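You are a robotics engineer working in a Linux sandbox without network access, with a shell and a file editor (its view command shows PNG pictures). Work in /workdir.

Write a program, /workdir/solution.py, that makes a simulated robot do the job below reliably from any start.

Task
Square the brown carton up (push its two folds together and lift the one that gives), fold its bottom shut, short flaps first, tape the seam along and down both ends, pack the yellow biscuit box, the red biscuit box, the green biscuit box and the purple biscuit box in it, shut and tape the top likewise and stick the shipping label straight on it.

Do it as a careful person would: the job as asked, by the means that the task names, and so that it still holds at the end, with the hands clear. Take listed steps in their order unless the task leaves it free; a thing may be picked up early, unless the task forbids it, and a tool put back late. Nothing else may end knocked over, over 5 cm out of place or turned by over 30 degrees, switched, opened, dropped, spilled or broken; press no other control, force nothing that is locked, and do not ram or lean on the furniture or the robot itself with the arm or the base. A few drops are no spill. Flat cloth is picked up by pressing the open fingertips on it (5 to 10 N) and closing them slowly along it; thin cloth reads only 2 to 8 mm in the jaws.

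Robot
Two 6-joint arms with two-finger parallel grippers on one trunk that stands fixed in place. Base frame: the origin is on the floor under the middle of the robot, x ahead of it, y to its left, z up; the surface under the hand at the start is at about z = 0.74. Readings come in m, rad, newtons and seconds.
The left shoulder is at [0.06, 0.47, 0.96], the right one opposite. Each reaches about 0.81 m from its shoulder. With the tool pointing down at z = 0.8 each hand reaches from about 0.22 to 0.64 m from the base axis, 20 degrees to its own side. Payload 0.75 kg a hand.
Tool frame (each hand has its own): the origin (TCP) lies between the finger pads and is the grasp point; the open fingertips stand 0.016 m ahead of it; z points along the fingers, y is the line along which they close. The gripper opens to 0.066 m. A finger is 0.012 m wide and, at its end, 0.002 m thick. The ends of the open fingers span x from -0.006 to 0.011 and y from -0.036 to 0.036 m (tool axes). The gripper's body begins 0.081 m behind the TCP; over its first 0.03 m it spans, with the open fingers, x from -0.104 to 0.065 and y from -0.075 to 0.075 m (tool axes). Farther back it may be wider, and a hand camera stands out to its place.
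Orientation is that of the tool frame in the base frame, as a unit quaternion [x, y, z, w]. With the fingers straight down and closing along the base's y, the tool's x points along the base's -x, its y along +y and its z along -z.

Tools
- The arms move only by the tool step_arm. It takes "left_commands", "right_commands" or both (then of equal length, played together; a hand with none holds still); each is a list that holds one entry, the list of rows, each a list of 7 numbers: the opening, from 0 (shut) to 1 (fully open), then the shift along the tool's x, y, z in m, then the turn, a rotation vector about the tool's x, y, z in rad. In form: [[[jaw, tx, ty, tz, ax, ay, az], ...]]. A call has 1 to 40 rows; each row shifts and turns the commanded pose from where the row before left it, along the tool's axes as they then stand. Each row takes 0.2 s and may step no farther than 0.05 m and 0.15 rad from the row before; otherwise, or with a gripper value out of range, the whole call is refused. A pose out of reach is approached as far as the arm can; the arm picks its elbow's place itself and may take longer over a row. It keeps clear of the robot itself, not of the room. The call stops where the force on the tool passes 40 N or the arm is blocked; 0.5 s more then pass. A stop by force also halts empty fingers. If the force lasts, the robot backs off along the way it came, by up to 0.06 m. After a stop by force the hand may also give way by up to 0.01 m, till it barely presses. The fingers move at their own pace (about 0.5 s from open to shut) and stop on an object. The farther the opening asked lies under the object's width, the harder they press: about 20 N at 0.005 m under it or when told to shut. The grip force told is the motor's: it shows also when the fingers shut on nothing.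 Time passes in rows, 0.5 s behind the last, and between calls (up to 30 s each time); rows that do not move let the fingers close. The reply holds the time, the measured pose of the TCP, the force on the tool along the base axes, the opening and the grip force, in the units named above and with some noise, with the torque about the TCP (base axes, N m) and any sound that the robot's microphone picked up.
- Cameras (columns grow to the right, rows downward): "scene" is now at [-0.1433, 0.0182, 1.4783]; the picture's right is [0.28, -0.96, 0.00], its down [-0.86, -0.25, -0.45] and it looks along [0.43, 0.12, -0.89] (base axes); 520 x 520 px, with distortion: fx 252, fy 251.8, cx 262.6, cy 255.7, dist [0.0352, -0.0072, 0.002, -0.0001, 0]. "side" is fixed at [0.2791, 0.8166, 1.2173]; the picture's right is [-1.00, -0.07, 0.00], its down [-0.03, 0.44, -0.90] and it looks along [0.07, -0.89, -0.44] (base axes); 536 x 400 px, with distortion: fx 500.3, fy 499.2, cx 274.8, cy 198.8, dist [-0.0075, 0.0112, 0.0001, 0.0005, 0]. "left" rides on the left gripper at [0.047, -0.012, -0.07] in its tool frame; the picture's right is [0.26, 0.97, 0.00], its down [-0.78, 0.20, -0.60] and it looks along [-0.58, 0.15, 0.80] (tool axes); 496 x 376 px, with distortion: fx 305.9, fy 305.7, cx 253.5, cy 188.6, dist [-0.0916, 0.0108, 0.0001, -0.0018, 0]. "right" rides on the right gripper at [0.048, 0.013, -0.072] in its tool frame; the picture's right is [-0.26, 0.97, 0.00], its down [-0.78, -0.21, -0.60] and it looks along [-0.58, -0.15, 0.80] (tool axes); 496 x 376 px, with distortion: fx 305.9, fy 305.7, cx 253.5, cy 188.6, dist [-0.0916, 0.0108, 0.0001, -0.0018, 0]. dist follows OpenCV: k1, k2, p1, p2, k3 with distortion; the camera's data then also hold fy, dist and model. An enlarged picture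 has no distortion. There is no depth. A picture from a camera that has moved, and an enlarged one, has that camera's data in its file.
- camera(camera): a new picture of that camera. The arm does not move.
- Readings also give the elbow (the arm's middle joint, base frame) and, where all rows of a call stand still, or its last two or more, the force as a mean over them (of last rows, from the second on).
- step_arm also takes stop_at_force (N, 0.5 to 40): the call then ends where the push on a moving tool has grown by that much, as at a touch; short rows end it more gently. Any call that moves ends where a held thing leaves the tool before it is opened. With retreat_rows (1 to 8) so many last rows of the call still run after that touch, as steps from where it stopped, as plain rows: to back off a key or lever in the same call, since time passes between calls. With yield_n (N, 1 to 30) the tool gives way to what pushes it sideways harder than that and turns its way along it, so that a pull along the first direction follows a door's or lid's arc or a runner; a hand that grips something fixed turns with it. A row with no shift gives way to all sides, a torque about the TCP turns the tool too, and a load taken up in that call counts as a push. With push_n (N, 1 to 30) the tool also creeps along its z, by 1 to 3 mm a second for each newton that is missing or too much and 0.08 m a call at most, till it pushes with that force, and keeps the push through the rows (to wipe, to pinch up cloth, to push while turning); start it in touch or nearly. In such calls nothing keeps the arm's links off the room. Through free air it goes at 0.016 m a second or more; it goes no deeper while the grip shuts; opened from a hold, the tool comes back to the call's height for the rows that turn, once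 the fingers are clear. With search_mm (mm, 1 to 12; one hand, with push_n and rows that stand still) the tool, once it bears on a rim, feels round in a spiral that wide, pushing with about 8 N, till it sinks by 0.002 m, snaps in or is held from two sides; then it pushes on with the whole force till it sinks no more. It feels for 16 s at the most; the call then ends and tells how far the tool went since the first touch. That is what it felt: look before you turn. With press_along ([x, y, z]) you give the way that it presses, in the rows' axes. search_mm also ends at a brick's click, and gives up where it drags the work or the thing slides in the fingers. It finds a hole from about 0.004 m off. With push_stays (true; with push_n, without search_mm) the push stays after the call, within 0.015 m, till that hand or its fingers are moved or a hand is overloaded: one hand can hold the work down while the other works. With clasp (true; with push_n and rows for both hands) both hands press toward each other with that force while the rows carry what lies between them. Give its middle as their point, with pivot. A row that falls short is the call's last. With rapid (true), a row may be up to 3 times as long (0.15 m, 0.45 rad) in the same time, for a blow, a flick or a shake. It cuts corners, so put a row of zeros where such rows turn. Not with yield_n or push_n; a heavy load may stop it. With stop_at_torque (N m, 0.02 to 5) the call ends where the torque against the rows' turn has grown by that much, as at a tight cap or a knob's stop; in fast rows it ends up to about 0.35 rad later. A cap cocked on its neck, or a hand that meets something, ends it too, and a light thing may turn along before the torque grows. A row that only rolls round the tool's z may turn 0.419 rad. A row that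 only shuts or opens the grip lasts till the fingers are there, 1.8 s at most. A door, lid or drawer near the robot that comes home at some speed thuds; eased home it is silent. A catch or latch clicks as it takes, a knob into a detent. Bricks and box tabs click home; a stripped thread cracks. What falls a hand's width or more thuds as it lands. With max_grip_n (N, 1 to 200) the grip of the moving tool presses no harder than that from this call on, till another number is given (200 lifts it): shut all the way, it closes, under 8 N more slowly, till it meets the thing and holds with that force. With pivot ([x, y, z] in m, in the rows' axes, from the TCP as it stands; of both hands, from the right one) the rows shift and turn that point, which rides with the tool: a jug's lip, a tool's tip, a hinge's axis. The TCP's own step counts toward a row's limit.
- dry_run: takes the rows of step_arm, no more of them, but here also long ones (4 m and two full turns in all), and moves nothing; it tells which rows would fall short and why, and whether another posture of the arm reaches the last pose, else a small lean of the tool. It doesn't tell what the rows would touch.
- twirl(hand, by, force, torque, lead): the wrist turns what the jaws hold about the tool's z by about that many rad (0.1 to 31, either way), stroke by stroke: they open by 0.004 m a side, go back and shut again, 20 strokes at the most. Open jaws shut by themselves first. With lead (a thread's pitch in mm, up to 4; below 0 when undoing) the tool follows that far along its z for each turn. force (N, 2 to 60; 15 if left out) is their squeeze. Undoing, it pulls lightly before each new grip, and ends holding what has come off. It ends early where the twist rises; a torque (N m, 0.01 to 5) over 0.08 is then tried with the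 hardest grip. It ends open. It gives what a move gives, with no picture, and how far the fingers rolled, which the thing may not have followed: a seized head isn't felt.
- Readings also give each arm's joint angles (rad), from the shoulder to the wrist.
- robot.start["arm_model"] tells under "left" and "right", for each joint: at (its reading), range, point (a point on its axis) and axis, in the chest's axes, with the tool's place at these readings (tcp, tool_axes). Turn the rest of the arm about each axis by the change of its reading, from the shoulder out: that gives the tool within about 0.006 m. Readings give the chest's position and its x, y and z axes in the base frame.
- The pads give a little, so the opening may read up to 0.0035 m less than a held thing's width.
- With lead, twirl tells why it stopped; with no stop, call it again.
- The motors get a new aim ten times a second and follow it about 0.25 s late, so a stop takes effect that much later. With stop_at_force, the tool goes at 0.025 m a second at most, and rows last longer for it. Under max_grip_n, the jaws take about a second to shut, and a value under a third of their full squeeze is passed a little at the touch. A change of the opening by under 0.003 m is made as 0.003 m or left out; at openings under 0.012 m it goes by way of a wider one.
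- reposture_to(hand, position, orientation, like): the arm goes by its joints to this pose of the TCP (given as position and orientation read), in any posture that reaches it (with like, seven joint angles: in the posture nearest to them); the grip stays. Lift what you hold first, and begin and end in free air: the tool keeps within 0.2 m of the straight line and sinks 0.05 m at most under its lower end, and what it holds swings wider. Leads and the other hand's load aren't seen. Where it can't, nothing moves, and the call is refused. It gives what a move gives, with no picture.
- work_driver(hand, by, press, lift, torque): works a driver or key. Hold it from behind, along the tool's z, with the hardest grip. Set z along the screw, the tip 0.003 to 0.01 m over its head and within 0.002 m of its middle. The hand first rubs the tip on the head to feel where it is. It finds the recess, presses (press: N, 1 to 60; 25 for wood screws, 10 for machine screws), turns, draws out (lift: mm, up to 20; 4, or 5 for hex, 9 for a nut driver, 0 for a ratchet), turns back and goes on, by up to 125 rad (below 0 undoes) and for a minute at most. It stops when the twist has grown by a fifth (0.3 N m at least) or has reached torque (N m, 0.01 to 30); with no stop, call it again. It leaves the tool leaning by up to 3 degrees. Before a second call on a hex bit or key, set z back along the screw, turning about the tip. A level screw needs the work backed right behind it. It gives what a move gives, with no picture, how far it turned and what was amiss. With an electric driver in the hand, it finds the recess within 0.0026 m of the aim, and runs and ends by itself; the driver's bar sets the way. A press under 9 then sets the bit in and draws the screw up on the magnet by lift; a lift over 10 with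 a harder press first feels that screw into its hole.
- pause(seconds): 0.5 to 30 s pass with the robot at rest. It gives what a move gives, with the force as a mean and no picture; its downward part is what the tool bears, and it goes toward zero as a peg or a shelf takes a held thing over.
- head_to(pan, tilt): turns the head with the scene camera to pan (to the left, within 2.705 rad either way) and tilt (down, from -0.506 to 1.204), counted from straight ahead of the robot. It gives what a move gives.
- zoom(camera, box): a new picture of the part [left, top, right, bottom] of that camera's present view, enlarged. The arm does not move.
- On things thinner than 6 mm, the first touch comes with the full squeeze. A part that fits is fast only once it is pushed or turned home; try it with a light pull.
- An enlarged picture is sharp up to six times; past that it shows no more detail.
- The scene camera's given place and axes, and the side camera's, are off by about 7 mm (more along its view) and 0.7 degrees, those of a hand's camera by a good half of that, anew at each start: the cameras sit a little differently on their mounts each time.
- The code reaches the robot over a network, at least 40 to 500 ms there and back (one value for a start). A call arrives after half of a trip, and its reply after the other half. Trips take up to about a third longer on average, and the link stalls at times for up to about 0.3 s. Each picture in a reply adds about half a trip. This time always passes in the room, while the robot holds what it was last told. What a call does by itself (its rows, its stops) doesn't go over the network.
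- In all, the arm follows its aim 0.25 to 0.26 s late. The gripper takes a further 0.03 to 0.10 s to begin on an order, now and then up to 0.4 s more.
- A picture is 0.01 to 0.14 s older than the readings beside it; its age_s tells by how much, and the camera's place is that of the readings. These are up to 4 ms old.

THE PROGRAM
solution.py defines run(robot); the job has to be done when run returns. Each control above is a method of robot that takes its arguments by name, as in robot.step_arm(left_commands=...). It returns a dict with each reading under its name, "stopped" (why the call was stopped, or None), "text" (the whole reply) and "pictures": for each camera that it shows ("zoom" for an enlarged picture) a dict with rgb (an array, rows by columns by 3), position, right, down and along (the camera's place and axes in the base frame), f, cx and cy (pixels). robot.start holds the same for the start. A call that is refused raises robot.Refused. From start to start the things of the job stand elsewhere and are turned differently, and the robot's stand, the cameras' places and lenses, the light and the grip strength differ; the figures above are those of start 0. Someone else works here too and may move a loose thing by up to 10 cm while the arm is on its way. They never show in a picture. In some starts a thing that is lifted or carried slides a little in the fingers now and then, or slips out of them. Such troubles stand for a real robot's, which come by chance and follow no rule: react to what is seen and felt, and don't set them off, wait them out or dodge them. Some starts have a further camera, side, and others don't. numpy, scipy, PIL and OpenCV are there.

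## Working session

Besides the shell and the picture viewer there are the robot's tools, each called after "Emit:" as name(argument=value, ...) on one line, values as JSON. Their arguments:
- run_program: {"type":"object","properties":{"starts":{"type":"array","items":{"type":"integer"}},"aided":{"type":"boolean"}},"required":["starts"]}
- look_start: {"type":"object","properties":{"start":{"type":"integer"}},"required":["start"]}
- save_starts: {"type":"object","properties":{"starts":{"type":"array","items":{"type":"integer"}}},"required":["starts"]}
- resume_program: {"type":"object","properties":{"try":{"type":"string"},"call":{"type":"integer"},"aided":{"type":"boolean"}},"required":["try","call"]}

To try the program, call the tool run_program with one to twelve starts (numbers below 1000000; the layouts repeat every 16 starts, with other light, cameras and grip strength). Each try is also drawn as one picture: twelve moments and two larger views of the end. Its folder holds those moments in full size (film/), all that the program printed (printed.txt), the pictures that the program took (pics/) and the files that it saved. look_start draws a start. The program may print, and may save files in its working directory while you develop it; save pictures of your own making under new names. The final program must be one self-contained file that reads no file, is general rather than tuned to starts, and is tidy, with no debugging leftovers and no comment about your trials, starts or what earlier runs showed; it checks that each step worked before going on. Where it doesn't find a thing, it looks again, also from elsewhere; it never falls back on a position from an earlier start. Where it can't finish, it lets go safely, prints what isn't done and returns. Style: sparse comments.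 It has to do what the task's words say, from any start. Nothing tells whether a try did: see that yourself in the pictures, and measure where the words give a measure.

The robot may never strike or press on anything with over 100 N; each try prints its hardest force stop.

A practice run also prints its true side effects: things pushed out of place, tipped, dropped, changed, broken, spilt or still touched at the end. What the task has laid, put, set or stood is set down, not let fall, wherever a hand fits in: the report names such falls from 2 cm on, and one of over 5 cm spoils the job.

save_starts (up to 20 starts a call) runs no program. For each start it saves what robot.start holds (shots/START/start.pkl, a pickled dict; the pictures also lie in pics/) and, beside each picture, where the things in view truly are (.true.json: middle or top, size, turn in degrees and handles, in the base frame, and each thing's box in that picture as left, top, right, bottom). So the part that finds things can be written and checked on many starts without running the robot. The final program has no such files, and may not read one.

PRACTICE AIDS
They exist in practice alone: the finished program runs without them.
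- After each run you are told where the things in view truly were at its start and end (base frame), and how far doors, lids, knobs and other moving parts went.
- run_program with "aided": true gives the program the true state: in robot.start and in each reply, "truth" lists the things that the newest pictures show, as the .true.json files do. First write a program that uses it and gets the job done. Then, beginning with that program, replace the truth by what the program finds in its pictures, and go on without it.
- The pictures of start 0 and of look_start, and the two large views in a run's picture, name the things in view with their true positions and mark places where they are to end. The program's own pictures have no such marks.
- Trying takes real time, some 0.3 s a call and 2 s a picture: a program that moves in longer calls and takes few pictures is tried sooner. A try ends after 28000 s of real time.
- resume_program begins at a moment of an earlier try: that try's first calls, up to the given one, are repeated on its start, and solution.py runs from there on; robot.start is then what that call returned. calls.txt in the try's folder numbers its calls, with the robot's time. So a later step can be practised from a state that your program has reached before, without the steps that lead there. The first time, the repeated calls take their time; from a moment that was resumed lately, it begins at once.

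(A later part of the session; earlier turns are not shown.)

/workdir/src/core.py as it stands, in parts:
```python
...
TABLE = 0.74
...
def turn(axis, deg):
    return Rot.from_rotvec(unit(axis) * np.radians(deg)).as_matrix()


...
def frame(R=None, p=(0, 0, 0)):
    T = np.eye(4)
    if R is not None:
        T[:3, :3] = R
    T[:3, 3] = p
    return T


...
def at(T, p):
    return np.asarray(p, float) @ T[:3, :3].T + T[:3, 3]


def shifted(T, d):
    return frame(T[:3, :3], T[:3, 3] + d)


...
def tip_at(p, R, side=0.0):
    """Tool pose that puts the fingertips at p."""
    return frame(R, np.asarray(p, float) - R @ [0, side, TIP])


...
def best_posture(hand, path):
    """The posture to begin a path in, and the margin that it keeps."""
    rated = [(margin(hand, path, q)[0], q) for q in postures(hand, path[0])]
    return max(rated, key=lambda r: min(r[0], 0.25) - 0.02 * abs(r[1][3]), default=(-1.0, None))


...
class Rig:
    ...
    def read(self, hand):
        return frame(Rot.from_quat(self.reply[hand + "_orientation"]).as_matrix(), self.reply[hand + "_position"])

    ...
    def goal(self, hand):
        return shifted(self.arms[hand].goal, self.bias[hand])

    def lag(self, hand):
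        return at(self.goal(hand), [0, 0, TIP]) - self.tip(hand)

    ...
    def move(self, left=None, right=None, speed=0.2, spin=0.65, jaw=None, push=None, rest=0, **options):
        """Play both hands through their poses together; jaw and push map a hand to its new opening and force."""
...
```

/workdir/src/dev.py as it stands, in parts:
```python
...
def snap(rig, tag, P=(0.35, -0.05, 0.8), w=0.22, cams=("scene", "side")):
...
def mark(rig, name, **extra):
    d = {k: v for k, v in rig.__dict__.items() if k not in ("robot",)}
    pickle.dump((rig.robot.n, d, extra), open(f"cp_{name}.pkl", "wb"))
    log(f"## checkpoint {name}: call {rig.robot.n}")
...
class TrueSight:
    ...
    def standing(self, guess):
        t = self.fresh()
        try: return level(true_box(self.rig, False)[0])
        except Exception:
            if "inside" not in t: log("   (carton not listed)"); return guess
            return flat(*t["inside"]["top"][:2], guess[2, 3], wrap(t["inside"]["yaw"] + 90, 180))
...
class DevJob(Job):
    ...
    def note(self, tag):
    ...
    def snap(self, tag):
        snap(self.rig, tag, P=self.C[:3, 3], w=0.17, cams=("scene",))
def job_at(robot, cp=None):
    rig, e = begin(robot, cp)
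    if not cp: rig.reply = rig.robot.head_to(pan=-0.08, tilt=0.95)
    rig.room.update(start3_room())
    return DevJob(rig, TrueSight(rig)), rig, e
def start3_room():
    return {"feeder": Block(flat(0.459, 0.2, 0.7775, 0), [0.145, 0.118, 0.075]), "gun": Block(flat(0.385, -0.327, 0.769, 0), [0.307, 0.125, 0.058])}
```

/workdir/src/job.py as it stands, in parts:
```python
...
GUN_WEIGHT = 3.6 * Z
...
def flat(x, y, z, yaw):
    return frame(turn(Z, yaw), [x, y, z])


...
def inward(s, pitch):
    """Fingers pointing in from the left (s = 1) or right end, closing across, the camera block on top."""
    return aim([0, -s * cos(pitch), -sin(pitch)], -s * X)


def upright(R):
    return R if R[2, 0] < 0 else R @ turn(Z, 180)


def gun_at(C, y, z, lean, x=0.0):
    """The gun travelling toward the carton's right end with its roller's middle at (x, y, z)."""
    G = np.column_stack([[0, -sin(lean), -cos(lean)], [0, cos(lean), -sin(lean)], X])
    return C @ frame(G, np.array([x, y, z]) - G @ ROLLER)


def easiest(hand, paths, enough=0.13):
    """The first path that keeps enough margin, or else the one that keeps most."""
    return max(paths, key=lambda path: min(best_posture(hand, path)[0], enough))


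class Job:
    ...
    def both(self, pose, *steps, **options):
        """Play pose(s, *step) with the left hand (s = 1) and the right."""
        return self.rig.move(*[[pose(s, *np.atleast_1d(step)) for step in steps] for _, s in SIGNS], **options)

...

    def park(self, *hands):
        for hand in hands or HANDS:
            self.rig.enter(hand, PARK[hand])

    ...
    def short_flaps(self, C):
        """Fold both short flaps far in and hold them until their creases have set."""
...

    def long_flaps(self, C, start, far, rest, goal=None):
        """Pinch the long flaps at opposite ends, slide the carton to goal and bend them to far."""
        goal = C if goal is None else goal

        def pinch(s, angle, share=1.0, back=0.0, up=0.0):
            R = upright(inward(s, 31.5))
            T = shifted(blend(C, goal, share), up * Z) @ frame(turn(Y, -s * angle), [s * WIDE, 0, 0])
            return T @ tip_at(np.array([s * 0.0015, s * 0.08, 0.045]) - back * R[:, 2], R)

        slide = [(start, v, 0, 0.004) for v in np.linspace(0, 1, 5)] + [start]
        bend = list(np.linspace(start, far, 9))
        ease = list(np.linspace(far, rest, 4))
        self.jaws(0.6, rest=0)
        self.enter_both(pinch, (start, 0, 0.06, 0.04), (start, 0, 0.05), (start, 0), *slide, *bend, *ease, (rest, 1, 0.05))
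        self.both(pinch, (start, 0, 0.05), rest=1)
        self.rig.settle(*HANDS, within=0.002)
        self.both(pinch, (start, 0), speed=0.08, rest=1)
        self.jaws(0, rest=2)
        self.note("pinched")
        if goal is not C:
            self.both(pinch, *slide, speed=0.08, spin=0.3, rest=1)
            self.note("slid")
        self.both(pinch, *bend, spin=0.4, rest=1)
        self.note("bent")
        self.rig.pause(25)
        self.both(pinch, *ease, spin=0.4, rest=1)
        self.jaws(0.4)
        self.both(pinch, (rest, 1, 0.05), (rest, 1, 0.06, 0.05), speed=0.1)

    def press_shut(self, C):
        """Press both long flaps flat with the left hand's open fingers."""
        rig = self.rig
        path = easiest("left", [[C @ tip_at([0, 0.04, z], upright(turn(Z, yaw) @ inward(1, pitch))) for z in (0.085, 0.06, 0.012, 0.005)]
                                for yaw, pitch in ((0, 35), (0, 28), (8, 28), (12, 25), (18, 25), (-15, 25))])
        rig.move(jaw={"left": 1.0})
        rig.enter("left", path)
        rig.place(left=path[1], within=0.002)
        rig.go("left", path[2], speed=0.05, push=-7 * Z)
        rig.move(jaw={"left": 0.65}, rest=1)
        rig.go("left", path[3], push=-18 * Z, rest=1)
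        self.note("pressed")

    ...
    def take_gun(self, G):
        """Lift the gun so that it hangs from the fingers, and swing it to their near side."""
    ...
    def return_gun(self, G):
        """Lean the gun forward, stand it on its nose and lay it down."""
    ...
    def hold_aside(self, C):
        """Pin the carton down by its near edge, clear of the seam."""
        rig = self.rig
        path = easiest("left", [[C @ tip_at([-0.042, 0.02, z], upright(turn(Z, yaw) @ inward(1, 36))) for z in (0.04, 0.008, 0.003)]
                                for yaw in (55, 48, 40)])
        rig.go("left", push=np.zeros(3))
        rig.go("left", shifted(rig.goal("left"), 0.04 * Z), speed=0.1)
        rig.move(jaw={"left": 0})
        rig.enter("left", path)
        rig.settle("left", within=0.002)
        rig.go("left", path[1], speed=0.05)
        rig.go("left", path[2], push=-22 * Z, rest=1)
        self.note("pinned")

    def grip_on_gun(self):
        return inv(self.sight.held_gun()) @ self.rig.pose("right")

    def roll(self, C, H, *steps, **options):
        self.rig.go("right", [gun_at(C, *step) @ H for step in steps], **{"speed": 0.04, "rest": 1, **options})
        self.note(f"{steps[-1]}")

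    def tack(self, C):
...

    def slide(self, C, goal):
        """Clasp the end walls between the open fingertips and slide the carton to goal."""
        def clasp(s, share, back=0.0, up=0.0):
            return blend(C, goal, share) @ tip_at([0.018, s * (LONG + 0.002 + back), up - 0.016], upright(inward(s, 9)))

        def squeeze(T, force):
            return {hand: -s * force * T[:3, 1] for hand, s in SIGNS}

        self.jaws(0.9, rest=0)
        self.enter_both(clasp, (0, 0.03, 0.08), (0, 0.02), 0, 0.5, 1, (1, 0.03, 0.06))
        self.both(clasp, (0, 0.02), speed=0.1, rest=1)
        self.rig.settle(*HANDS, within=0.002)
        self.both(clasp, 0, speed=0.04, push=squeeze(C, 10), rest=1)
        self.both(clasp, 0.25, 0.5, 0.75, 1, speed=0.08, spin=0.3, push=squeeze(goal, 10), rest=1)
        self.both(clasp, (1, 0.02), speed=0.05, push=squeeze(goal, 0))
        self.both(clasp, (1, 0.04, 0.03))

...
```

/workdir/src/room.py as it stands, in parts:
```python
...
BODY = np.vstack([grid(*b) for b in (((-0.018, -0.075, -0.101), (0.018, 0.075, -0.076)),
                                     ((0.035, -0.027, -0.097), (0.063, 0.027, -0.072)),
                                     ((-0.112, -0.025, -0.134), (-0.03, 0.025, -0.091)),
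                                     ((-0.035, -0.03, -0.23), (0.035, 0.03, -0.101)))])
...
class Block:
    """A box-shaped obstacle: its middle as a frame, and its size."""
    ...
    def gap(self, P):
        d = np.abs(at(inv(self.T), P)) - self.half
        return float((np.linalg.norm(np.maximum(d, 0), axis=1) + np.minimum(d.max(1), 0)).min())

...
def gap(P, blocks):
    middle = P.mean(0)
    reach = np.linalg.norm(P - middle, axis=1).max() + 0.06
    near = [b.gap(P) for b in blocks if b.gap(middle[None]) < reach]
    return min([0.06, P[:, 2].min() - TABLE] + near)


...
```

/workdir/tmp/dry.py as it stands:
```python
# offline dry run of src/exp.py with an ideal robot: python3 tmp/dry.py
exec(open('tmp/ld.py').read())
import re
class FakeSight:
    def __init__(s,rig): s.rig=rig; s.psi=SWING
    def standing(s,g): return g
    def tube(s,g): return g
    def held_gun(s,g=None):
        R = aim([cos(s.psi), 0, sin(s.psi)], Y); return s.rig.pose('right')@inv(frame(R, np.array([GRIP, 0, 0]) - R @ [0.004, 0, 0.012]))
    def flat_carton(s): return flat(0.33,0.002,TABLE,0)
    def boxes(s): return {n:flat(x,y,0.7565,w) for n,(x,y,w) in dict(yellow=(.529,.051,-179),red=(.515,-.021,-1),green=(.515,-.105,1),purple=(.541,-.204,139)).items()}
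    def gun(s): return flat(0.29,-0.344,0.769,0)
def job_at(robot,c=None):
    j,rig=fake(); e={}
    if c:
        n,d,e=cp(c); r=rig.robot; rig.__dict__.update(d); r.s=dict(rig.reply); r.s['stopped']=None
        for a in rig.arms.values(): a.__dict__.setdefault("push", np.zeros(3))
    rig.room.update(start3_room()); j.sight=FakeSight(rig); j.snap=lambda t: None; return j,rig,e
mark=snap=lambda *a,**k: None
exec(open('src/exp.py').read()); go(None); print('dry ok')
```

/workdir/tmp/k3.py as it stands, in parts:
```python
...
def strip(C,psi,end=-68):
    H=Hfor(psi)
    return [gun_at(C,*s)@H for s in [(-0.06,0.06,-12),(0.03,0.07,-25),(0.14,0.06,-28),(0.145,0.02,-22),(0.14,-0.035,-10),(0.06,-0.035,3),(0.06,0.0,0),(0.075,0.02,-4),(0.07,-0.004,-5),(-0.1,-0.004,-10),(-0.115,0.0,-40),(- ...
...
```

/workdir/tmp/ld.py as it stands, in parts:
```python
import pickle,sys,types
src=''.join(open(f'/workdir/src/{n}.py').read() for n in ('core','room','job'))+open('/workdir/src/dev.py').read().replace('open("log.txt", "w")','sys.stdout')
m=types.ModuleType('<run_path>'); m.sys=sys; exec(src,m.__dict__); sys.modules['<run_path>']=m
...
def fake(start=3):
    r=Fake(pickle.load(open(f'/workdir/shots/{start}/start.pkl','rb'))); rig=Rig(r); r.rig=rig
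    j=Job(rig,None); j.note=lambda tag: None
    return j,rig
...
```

```bash
cd /workdir && python3 - <<'E'
s=open('src/job.py').read()
s=s.replace('''def easiest(hand, paths, enough=0.13):
    """The first path that keeps enough margin, or else the one that keeps most."""
    return max(paths, key=lambda path: min(best_posture(hand, path)[0], enough))

''','')
s=s.replace('''    def park(self, *hands):''','''    def rate(self, hand, path, jaw=0.0, blocks=()):
        """1 for a path with room for the joints and the hand, down to 0 and less for one without."""
        blocks = [*blocks, *(b for n, b in self.rig.room.items() if n not in ("carton", "flap"))]
        return min(1.0, best_posture(hand, path)[0] / 0.13, min(gap(at(T, BODY), blocks) for T in path) / 0.02)

    def easiest(self, hand, paths, **options):
        best = (-np.inf, None)
        for path in paths:
            best = max(best, (self.rate(hand, path, **options), path), key=lambda r: r[0])
            if best[0] == 1:
                break
        self.note(f"rated {best[0]:.2f}")
        return best[1]

    def park(self, *hands):''')
s=s.replace('''path = easiest("left", [[C @ tip_at([0, 0.04, z], upright(turn(Z, yaw) @ inward(1, pitch))) for z in (0.085, 0.06, 0.012, 0.005)]
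                                for yaw, pitch in ((0, 35), (0, 28), (8, 28), (12, 25), (18, 25), (-15, 25))])''','''path = self.easiest("left", ([C @ tip_at([0, 0.04, z], upright(turn(Z, yaw) @ inward(1, pitch))) for z in (0.085, 0.06, 0.012, 0.005)]
                                     for yaw in (0, 8, -8, 15, -15) for pitch in (35, 28, 42, 48)))''')
s=s.replace('''path = easiest("left", [[C @ tip_at([-0.042, 0.02, z], upright(turn(Z, yaw) @ inward(1, 36))) for z in (0.04, 0.008, 0.003)]
                                for yaw in (55, 48, 40)])''','''lane = Block(C @ frame(None, [0, 0, 0.2]), [0.03, 0.4, 0.4])
        path = self.easiest("left", ([C @ tip_at([-0.042, 0.02, z], upright(turn(Z, yaw) @ inward(1, pitch))) for z in (0.04, 0.008, 0.003)]
                                     for pitch in (36, 42, 48) for yaw in (55, 48, 40, 62)), blocks=[lane])''')
s=s.replace('''    def slide(self, C, goal):''','''    def strip(self, C):
        """Lay one strip up the left end, along the seam and down the right end, and cut it."""
        rig, along = self.rig, C[:3, 1]
        H = self.grip_on_gun()
        self.roll(C, H, (0, 0.06, -20), (0.145, 0.05, -24), speed=0.1)
        H = self.grip_on_gun()
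        self.roll(C, H, (0.145, 0, -15), (0.14, -0.035, -8))
        H = self.grip_on_gun()
        self.roll(C, H, (0.1, -0.035, -4), (0.08, -0.035, 0), (0.06, -0.035, 3))
        self.roll(C, H, (0.06, -0.02, 3), (0.06, 0, 3))
        self.roll(C, H, (0.075, 0.02, 0))
        self.roll(C, H, (0.08, 0.012, -4), push=-6 * Z)
        self.roll(C, H, (-0.09, 0.012, -10))
        self.roll(C, H, (-0.095, 0.028, -15), push=GUN_WEIGHT)
        H = self.grip_on_gun()
        self.roll(C, H, (-0.115, 0.04, -40), (-0.13, 0.035, -60), (-0.135, 0.03, -80), (-0.135, -0.012, -80), speed=0.12, spin=0.5)
        y = -0.115
        for _ in range(4):
            rig.move(right=gun_at(C, y, -0.012, -80) @ H, push={"right": GUN_WEIGHT + 6 * along, "left": -22 * Z - 4 * along}, speed=0.04, rest=1)
            self.note(f"bear {y:.3f}")
            ahead = -rig.lag("right") @ along
            if ahead < 0.003:
                break
            y += ahead
        self.roll(C, H, (y, -0.033, -80))
        rig.move(right=gun_at(C, y - 0.025, -0.03, -80) @ H, push={"right": GUN_WEIGHT, "left": -22 * Z}, speed=0.04)
        self.roll(C, H, (-0.2, 0.03, -55), speed=0.08)

    def slide(self, C, goal):''')
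s=s.replace('''    def long_flaps(self, C, start, far, rest, goal=None):''','''    def long_flaps(self, C, flare, far, rest, goal=None):''')
s=s.replace('''            R = upright(inward(s, 31.5))
''','''            R = upright(inward(s, 31.5))
            angle = max(angle, -flare if s > 0 else 0)
''').replace('''        slide = [(start, v, 0, 0.004) for v in np.linspace(0, 1, 5)] + [start]
        bend = list(np.linspace(start, far, 9))''','''        start = -flare
        slide = [(0, v, 0, 0.004) for v in np.linspace(0, 1, 5)] + [0]
        bend = list(np.linspace(0, far, 9))''').replace("(start, 0), *slide, *bend","(start, 0), (start / 2, 0), *slide, *bend").replace('''        if goal is not C:
''','''        self.both(pinch, (start / 2, 0), (0, 0), spin=0.4)
        if goal is not C:
''')
open('src/job.py','w').write(s)
s=open('src/dev.py').read()
s=s.replace('''    return {"feeder": Block(flat(0.459, 0.2, 0.7775, 0), [0.145, 0.118, 0.075]), "gun"''','''    return {"board": Block(frame(turn(Y, 15), [0.62, -0.05, TABLE]) @ frame(None, [0.02, 0, 0.17]), [0.04, 0.6, 0.34]), "feeder": Block(flat(0.459, 0.2, 0.7775, 0), [0.145, 0.118, 0.075]), "gun"''')
open('src/dev.py','w').write(s)
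s=open('tmp/ld.py').read()
s=s.replace("j.note=lambda tag: None","j.note=lambda tag: tag.startswith('rated') and print(tag)")
open('tmp/ld.py','w').write(s)
E
cat > src/exp.py <<'E'
def go(robot):
    j, rig, e = job_at(robot, "072_start3/cp_packed.pkl"); G = e["G"]
    C = j.C = flat(0.278, -0.012, 0.8325, 2)
    j.short_flaps(C); j.note("short"); C = j.sight.standing(C); mark(rig, "short", C=C, G=G)
    D = flat(0.31, -0.03, C[2, 3], 30)
    j.long_flaps(C, 40, 86, 45, D); D = j.sight.standing(D); j.note("long"); mark(rig, "long", C=D, G=G)
    rig.room.pop("flap"); rig.room["carton"] = Block(shifted(D, -0.02 * Z), [0.14, 0.206, 0.145])
    j.park("right"); j.press_shut(D); D = j.C = j.sight.standing(D)
    rig.room["carton"] = Block(shifted(D, -0.045 * Z), [0.14, 0.206, 0.095])
    G = flat(0.305, -0.351, 0.769, -1); j.take_gun(G); mark(rig, "gun", C=D, G=G)
    j.tack(D); mark(rig, "tacked", C=D, G=G)
    j.hold_aside(D); D = j.C = j.sight.standing(D); mark(rig, "aside", C=D, G=G)
    j.strip(D); mark(rig, "cut", C=D, G=G)
    j.return_gun(G)
    rig.go("left", push=np.zeros(3)); rig.go("left", shifted(rig.goal("left"), 0.06 * Z)); j.park()
    j.note("done"); mark(rig, "taped", C=j.sight.standing(D), G=G)
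    snap(rig, "taped", P=(0.31, -0.03, 0.83), w=0.16)
E
python3 tmp/dry.py | tail -14 && ./b.sh src/core.py src/room.py src/job.py src/dev.py src/exp.py
```

```text
deck gap 53 left 0.015 [ 0.252 -0.033  0.846] [ 0.74  -0.065 -0.669] [-0.667  0.058 -0.743]
deck gap 54 left 0.015 [ 0.252 -0.033  0.846] [ 0.74  -0.065 -0.669] [-0.667  0.058 -0.743]
deck gap 55 left 0.015 [ 0.252 -0.033  0.846] [ 0.74  -0.065 -0.669] [-0.667  0.058 -0.743]
deck gap 56 left 0.015 [ 0.252 -0.033  0.846] [ 0.74  -0.065 -0.669] [-0.667  0.058 -0.743]
deck gap 57 left 0.015 [ 0.252 -0.033  0.846] [ 0.74  -0.065 -0.669] [-0.667  0.058 -0.743]
deck gap 58 left 0.015 [ 0.252 -0.033  0.846] [ 0.74  -0.065 -0.669] [-0.667  0.058 -0.743]
deck gap 59 left 0.015 [ 0.252 -0.033  0.846] [ 0.74  -0.065 -0.669] [-0.667  0.058 -0.743]
deck gap 60 left 0.015 [ 0.252 -0.033  0.846] [ 0.74  -0.065 -0.669] [-0.667  0.058 -0.743]
deck gap 61 left 0.015 [ 0.252 -0.033  0.846] [ 0.74  -0.065 -0.669] [-0.667  0.058 -0.743]
deck gap 62 left 0.015 [ 0.252 -0.033  0.846] [ 0.74  -0.065 -0.669] [-0.667  0.058 -0.743]
deck gap 63 left 0.015 [ 0.252 -0.033  0.846] [ 0.74  -0.065 -0.669] [-0.667  0.058 -0.743]
deck gap 64 left 0.015 [ 0.252 -0.033  0.846] [ 0.74  -0.065 -0.669] [-0.667  0.058 -0.743]
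deck gap 65 left 0.015 [ 0.252 -0.033  0.846] [ 0.74  -0.065 -0.669] [-0.667  0.058 -0.743]
dry ok
```

Emit:
resume_program(try="072_start3", call=357, aided=true)

```text
start 3: the program ran to its end; ended at 861 s after 135 calls; force stops 1, the hardest at 41 N; side effects: none; picture: runs/073_start3/film.png
truly, at the start (base frame, m): brown carton middle [0.33, 0.002, 0.742], turned -90.0 degrees; yellow biscuit box middle [0.529, 0.051, 0.756], turned -179.0 degrees; brown carton inside top [0.29, 0.002, 0.811], turned -90.0 degrees; red biscuit box middle [0.515, -0.021, 0.756], turned -1.0 degrees; green biscuit box middle [0.515, -0.105, 0.756], turned 1.0 degrees; purple biscuit box middle [0.541, -0.204, 0.756], turned 139.0 degrees; shipping label middle [0.433, 0.2, 0.815], turned -90.0 degrees; brown carton back wall middle [0.33, -0.132, 0.75], turned to 178.0 degrees (shut 90.0, open 0.0); brown carton right wall middle [0.33, -0.165, 0.744], turned to 2.0 degrees (shut 90.0, open 0.0); brown carton back bottom flap middle [0.25, -0.132, 0.75], turned to 0.0 degrees (shut 90.0, open 0.0); brown carton back top flap middle [0.41, -0.132, 0.75], turned to 0.0 degrees (shut 90.0, open 0.0); brown carton right bottom flap middle [0.254, -0.165, 0.744], turned to -0.0 degrees (shut 90.0, open 0.0); brown carton right top flap middle [0.406, -0.165, 0.744], turned to -0.0 degrees (shut 90.0, open 0.0); brown carton left bottom flap middle [0.254, 0.035, 0.748], turned to 0.0 degrees (shut 90.0, open 0.0); brown carton front bottom flap middle [0.25, 0.002, 0.742], turned to 0.0 degrees (shut 90.0, open 0.0); red tape gun middle [0.383, -0.327, 0.769], turned 0.0 degrees
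truly, at the end (base frame, m): brown carton middle [0.376, -0.059, 0.787], turned -63.0 degrees; yellow biscuit box middle [0.296, -0.028, 0.764], turned -153.0 degrees; brown carton inside top [0.314, -0.091, 0.748], turned -63.0 degrees; red biscuit box middle [0.326, -0.09, 0.793], turned 24.0 degrees; green biscuit box middle [0.33, -0.08, 0.76], turned 23.0 degrees; purple biscuit box middle [0.362, -0.142, 0.764], turned 22.0 degrees; shipping label middle [0.433, 0.2, 0.815], turned -90.0 degrees; baked pineapple tart middle [0.283, 0.395, 0.759], turned 4.0 degrees; chocolate tart middle [0.283, 0.337, 0.759], turned -90.0 degrees; cashew cookie middle [0.283, 0.453, 0.759], turned -90.0 degrees; chocolate tart middle [0.341, 0.395, 0.759], turned -43.0 degrees; cashew cookie middle [0.341, 0.337, 0.759], turned 4.0 degrees; baked pineapple tart middle [0.341, 0.453, 0.759], turned 51.0 degrees; tart board middle [0.37, 0.395, 0.744], turned -90.0 degrees; chocolate tart middle [0.399, 0.395, 0.759], turned 51.0 degrees; cashew cookie middle [0.399, 0.337, 0.759], turned 51.0 degrees
truly, parts that move: brown carton back wall turns from 90 (shut) to 0 (open) degrees: 178 at the start, 90.1 to 178 on the way, 90.1 at the end; brown carton right wall turns from 90 (shut) to 0 (open) degrees: 2 at the start, 2 to 89.9 on the way, 89.9 at the end; brown carton back bottom flap turns from 90 (shut) to 0 (open) degrees: 0 at the start, 0 to 0 on the way, 0 at the end; brown carton back top flap turns from 90 (shut) to 0 (open) degrees: 0 at the start, -7.9 to 91.3 on the way, 53.1 at the end; brown carton right bottom flap turns from 90 (shut) to 0 (open) degrees: -0 at the start, -0 to 89.8 on the way, 89.7 at the end; brown carton right top flap turns from 90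 (shut) to 0 (open) degrees: -0 at the start, -1.5 to 134.9 on the way, 86.9 at the end; brown carton left bottom flap turns from 90 (shut) to 0 (open) degrees: 0 at the start, 0 to 89.8 on the way, 89.7 at the end; brown carton front bottom flap turns from 90 (shut) to 0 (open) degrees: 0 at the start, 0 to 90.2 on the way, 90 at the end
```

```bash
cd /workdir && ./L 2 450 's*.png' | sed 's/ [a-z]b=-\?[0-9]*//g; s/ o [0-9. ]* box//'
```

```text
runs/073_start3
365 short over: lag [ -3 8 -10] [ -1 -20 -14] [ 0.278 -0.011 0.787] yaw 2 bt=-8 ft=-40 lt=134 rt=135 
369 short: lag [-1 1 -4] [1 2 2] [ 0.275 -0.017 0.787] yaw 0 bt=-1 ft=-40 lt=81 rt=81 
## checkpoint short: call 371
380 pinched: lag [-3 1 1] [3 2 6] [ 0.278 -0.016 0.787] yaw 2 bt=1 ft=-40 lt=81 rt=81 
383 slid: lag [-1 1 -3] [3 2 7] [ 0.309 -0.027 0.789] yaw 30 z[0.02 0. 1. ] bt=0 ft=-2 lt=81 rt=81 
 ?? call 385 ["left hand out of reach, approached as far as the arm can: row 17 (row 17: the arm would meet the robot's body; short by 0.003 m and 0.052 rad)"]
385 bent: lag [0 0 0] [0 0 0] [ 0.318 -0.021 0.788] yaw 33 bt=50 ft=49 lt=87 rt=87 
 ?? call 388 ["left hand out of reach, approached as far as the arm can: row 1 (row 1: the arm would meet the robot's body; short by 0.006 m and 0.07 rad)"]
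391 long: lag [-2 2 -4] [ 7 -6 8] [ 0.313 -0.023 0.788] yaw 40 z[0.01 0. 1. ] bt=31 ft=19 lt=84 rt=84 
## checkpoint long: call 392
393 rated 1.00: lag [-2 3 -5] [-1 -6 -3] [ 0.313 -0.023 0.788] yaw 40 z[0.01 0. 1. ] bt=31 ft=19 lt=84 rt=84 
 !! call 401 step_arm stopped: stopped in row 5 (left hand): the force on the tool passed its limit at 41 N (the readings are from after the stop); the commanded pose is now the measured one 
403 pressed: lag [-9 -7 3] [0 0 0] [ 0.297 -0.045 0.788] yaw 37 z[0. 0.01 1. ] bt=79 ft=-26 lt=92 rt=89 
413 gripped: lag [-8 -7 5] [0 2 1] [ 0.295 -0.045 0.788] yaw 36 z[0. 0.01 1. ] bt=80 ft=-27 lt=94 rt=89 
416 hanging: lag [-7 -8 5] [ 1 -1 5] [ 0.294 -0.045 0.788] yaw 36 z[0. 0.01 1. ] bt=81 ft=-27 lt=95 rt=89 psi -25 pry 2 roller [ -79 -363 7] lean 15 
418 swung: lag [-7 -8 6] [ 1 -1 8] [ 0.293 -0.045 0.788] yaw 36 z[0. 0.01 1. ] bt=81 ft=-27 lt=95 rt=89 psi 43 pry 0 roller [-157 -302 53] lean 0 
## checkpoint gun: call 419
421 (-0.06, 0.045, -12): lag [-7 -8 6] [ 0 -1 8] [ 0.293 -0.045 0.788] yaw 36 z[0. 0.01 1. ] bt=81 ft=-27 lt=95 rt=89 psi 44 pry 0 roller [ -7 -68 33] lean -10 
424 (-0.025, 0.014, -8): lag [-1 -8 13] [ 1 -2 -2] [ 0.291 -0.045 0.788] yaw 35 bt=90 ft=-14 lt=105 rt=90 psi 44 pry -1 roller [ 1 -27 14] lean -7 
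426 (-0.025, 0.012, -8): lag [ 0 -8 14] [ 2 -4 -2] [ 0.291 -0.045 0.787] yaw 35 bt=91 ft=-14 lt=106 rt=101 psi 44 pry -1 roller [ 1 -26 12] lean -7 
428 (-0.085, 0.012, -8): lag [ 0 -8 14] [ 2 -1 0] [ 0.291 -0.045 0.787] yaw 35 bt=91 ft=-14 lt=106 rt=103 psi 44 pry 0 roller [ -1 -84 12] lean -8 
430 (-0.085, 0.03, -10): lag [ 0 -8 14] [ 0 2 10] [ 0.291 -0.045 0.787] yaw 35 bt=91 ft=-14 lt=106 rt=102 psi 44 pry 0 roller [ -8 -93 21] lean -9 
432 (-0.15, 0.09, -20): lag [ 0 -8 14] [-1 2 8] [ 0.291 -0.045 0.787] yaw 35 bt=91 ft=-14 lt=106 rt=102 psi 44 pry 0 roller [ -4 -154 86] lean -20 
## checkpoint tacked: call 433
433 rated 0.78: lag [ 0 -8 14] [-1 2 8] [ 0.291 -0.045 0.787] yaw 35 bt=91 ft=-14 lt=106 rt=102 psi 44 pry 0 roller [ -4 -154 86] lean -20 
 ?? call 443 ["left hand out of reach, approached as far as the arm can: row 5 (row 5: the arm would meet the robot's body; short by 0.007 m and 0.017 rad)"]
443 pinned: lag [0 0 0] [-2 2 7] [ 0.291 -0.045 0.787] yaw 34 bt=90 ft=-5 lt=90 rt=90 psi 44 pry 0 roller [ -3 -156 87] lean -19 
## checkpoint aside: call 445
447 (0.145, 0.05, -24): lag [0 0 0] [ 3 0 10] [ 0.291 -0.045 0.787] yaw 34 bt=90 ft=-5 lt=90 rt=90 psi 45 pry -1 roller [-11 136 29] lean -21 
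 ?? call 450 ['the left forearm leant on something, up to 10 N']
450 (0.14, -0.035, -8): lag [2 0 0] [-9 5 -2] [ 0.291 -0.045 0.787] yaw 34 bt=90 ft=-5 lt=90 rt=90 psi 45 pry -1 roller [ 6 127 -36] lean -7 
 ?? call 453 ['the left forearm leant on something, up to 9 N']
453 (0.06, -0.035, 3): lag [10 3 0] [12 -8 0] [ 0.291 -0.045 0.787] yaw 34 bt=90 ft=-5 lt=90 rt=90 psi 44 pry 6 roller [ -2 115 -42] lean -7 
 ?? call 455 ['the left forearm leant on something, up to 6 N']
455 (0.06, 0, 3): lag [3 1 0] [17 -8 9] [ 0.291 -0.045 0.787] yaw 34 bt=90 ft=-5 lt=90 rt=90 psi 45 pry 8 roller [-13 116 -16] lean -7 
457 (0.075, 0.02, 0): lag [3 1 0] [ 5 -4 12] [ 0.291 -0.045 0.787] yaw 34 bt=90 ft=-5 lt=90 rt=90 psi 45 pry 7 roller [ -7 113 4] lean -7 
459 (0.08, 0.012, -4): lag [3 1 0] [ 9 -6 30] [ 0.291 -0.045 0.787] yaw 34 bt=90 ft=-5 lt=90 rt=90 psi 43 pry 6 roller [-10 117 -19] lean -10 
461 (-0.09, 0.012, -10): lag [4 2 0] [ 1 -1 8] [ 0.315 -0.093 0.787] yaw 28 bt=90 ft=-4 lt=90 rt=90 psi 40 pry 10 roller [ 13 -41 13] lean -22 
463 (-0.095, 0.028, -15): lag [4 2 0] [-1 3 9] [ 0.315 -0.093 0.787] yaw 28 bt=90 ft=-4 lt=90 rt=90 psi 45 pry 0 roller [ -8 -95 25] lean -15 
466 (-0.135, -0.012, -80): lag [4 1 0] [-2 0 0] [ 0.315 -0.093 0.787] yaw 28 bt=90 ft=-4 lt=90 rt=100 psi 43 pry 2 roller [ 15 -143 6] lean -83 
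 ?? call 468 ["left hand out of reach, approached as far as the arm can: row 2 (row 2: the arm would meet the robot's body; short by 0.004 m and 0.0 rad)"]
468 bear -0.115: lag [0 0 0] [0 0 0] [ 0.315 -0.093 0.787] yaw 28 bt=90 ft=-4 lt=90 rt=110 psi 42 pry 1 roller [ 11 -118 -3] lean -82 
470 (-0.115, -0.033, -80): lag [0 0 0] [ 2 -2 -5] [ 0.315 -0.093 0.787] yaw 28 bt=90 ft=-4 lt=90 rt=112 psi 42 pry 4 roller [ 14 -118 -5] lean -84 
 ?? call 472 ["left hand out of reach, approached as far as the arm can: row 2 (row 2: the arm would meet the robot's body; short by 0.007 m and 0.017 rad)"]
473 (-0.2, 0.03, -55): lag [0 0 0] [ 2 8 13] [ 0.315 -0.093 0.787] yaw 28 bt=90 ft=-4 lt=90 rt=90 psi 41 pry -2 roller [ 10 -220 16] lean -52 
## checkpoint cut: call 474
475 swung back: lag [ 0 -1 0] [ 3 5 12] [ 0.315 -0.093 0.787] yaw 28 bt=90 ft=-4 lt=90 rt=90 psi 48 pry -1 roller [ 4 -439 0] lean 18 
477 nose: lag [-1 -1 0] [1 2 2] [ 0.315 -0.093 0.787] yaw 28 bt=90 ft=-4 lt=90 rt=90 psi 36 pry -3 roller [ 36 -470 -68] lean 28 
479 half: lag [-1 -1 0] [-2 12 4] [ 0.315 -0.093 0.787] yaw 28 bt=90 ft=-4 lt=90 rt=90 psi -27 pry 0 roller [ 29 -462 -67] lean 39 
481 laid: lag [-1 -1 0] [-6 7 2] [ 0.315 -0.093 0.787] yaw 28 bt=90 ft=-4 lt=90 rt=90 
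488 done: lag [ 11 -12 12] [-1 9 7] o 0.0 52.6 
## checkpoint taped: call 490
```

View /workdir/tmp/m.png

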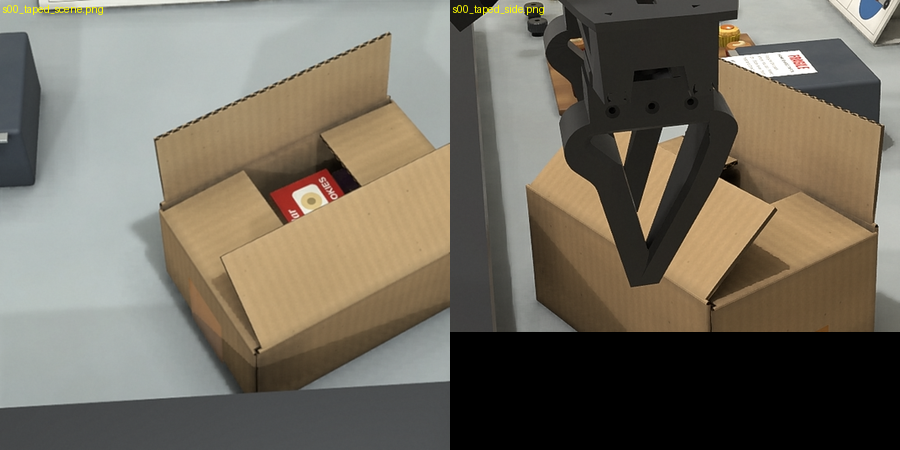

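```bash
cd /workdir && wc -l src/*.py && ls
```

```text
  344 src/core.py
  162 src/dev.py
   17 src/exp.py
  459 src/job.py
  104 src/room.py
 1086 total
L
b.sh
last.sh
mont.py
pics
runs
shots
solution.py
src
start0
tmp
tools.py
```

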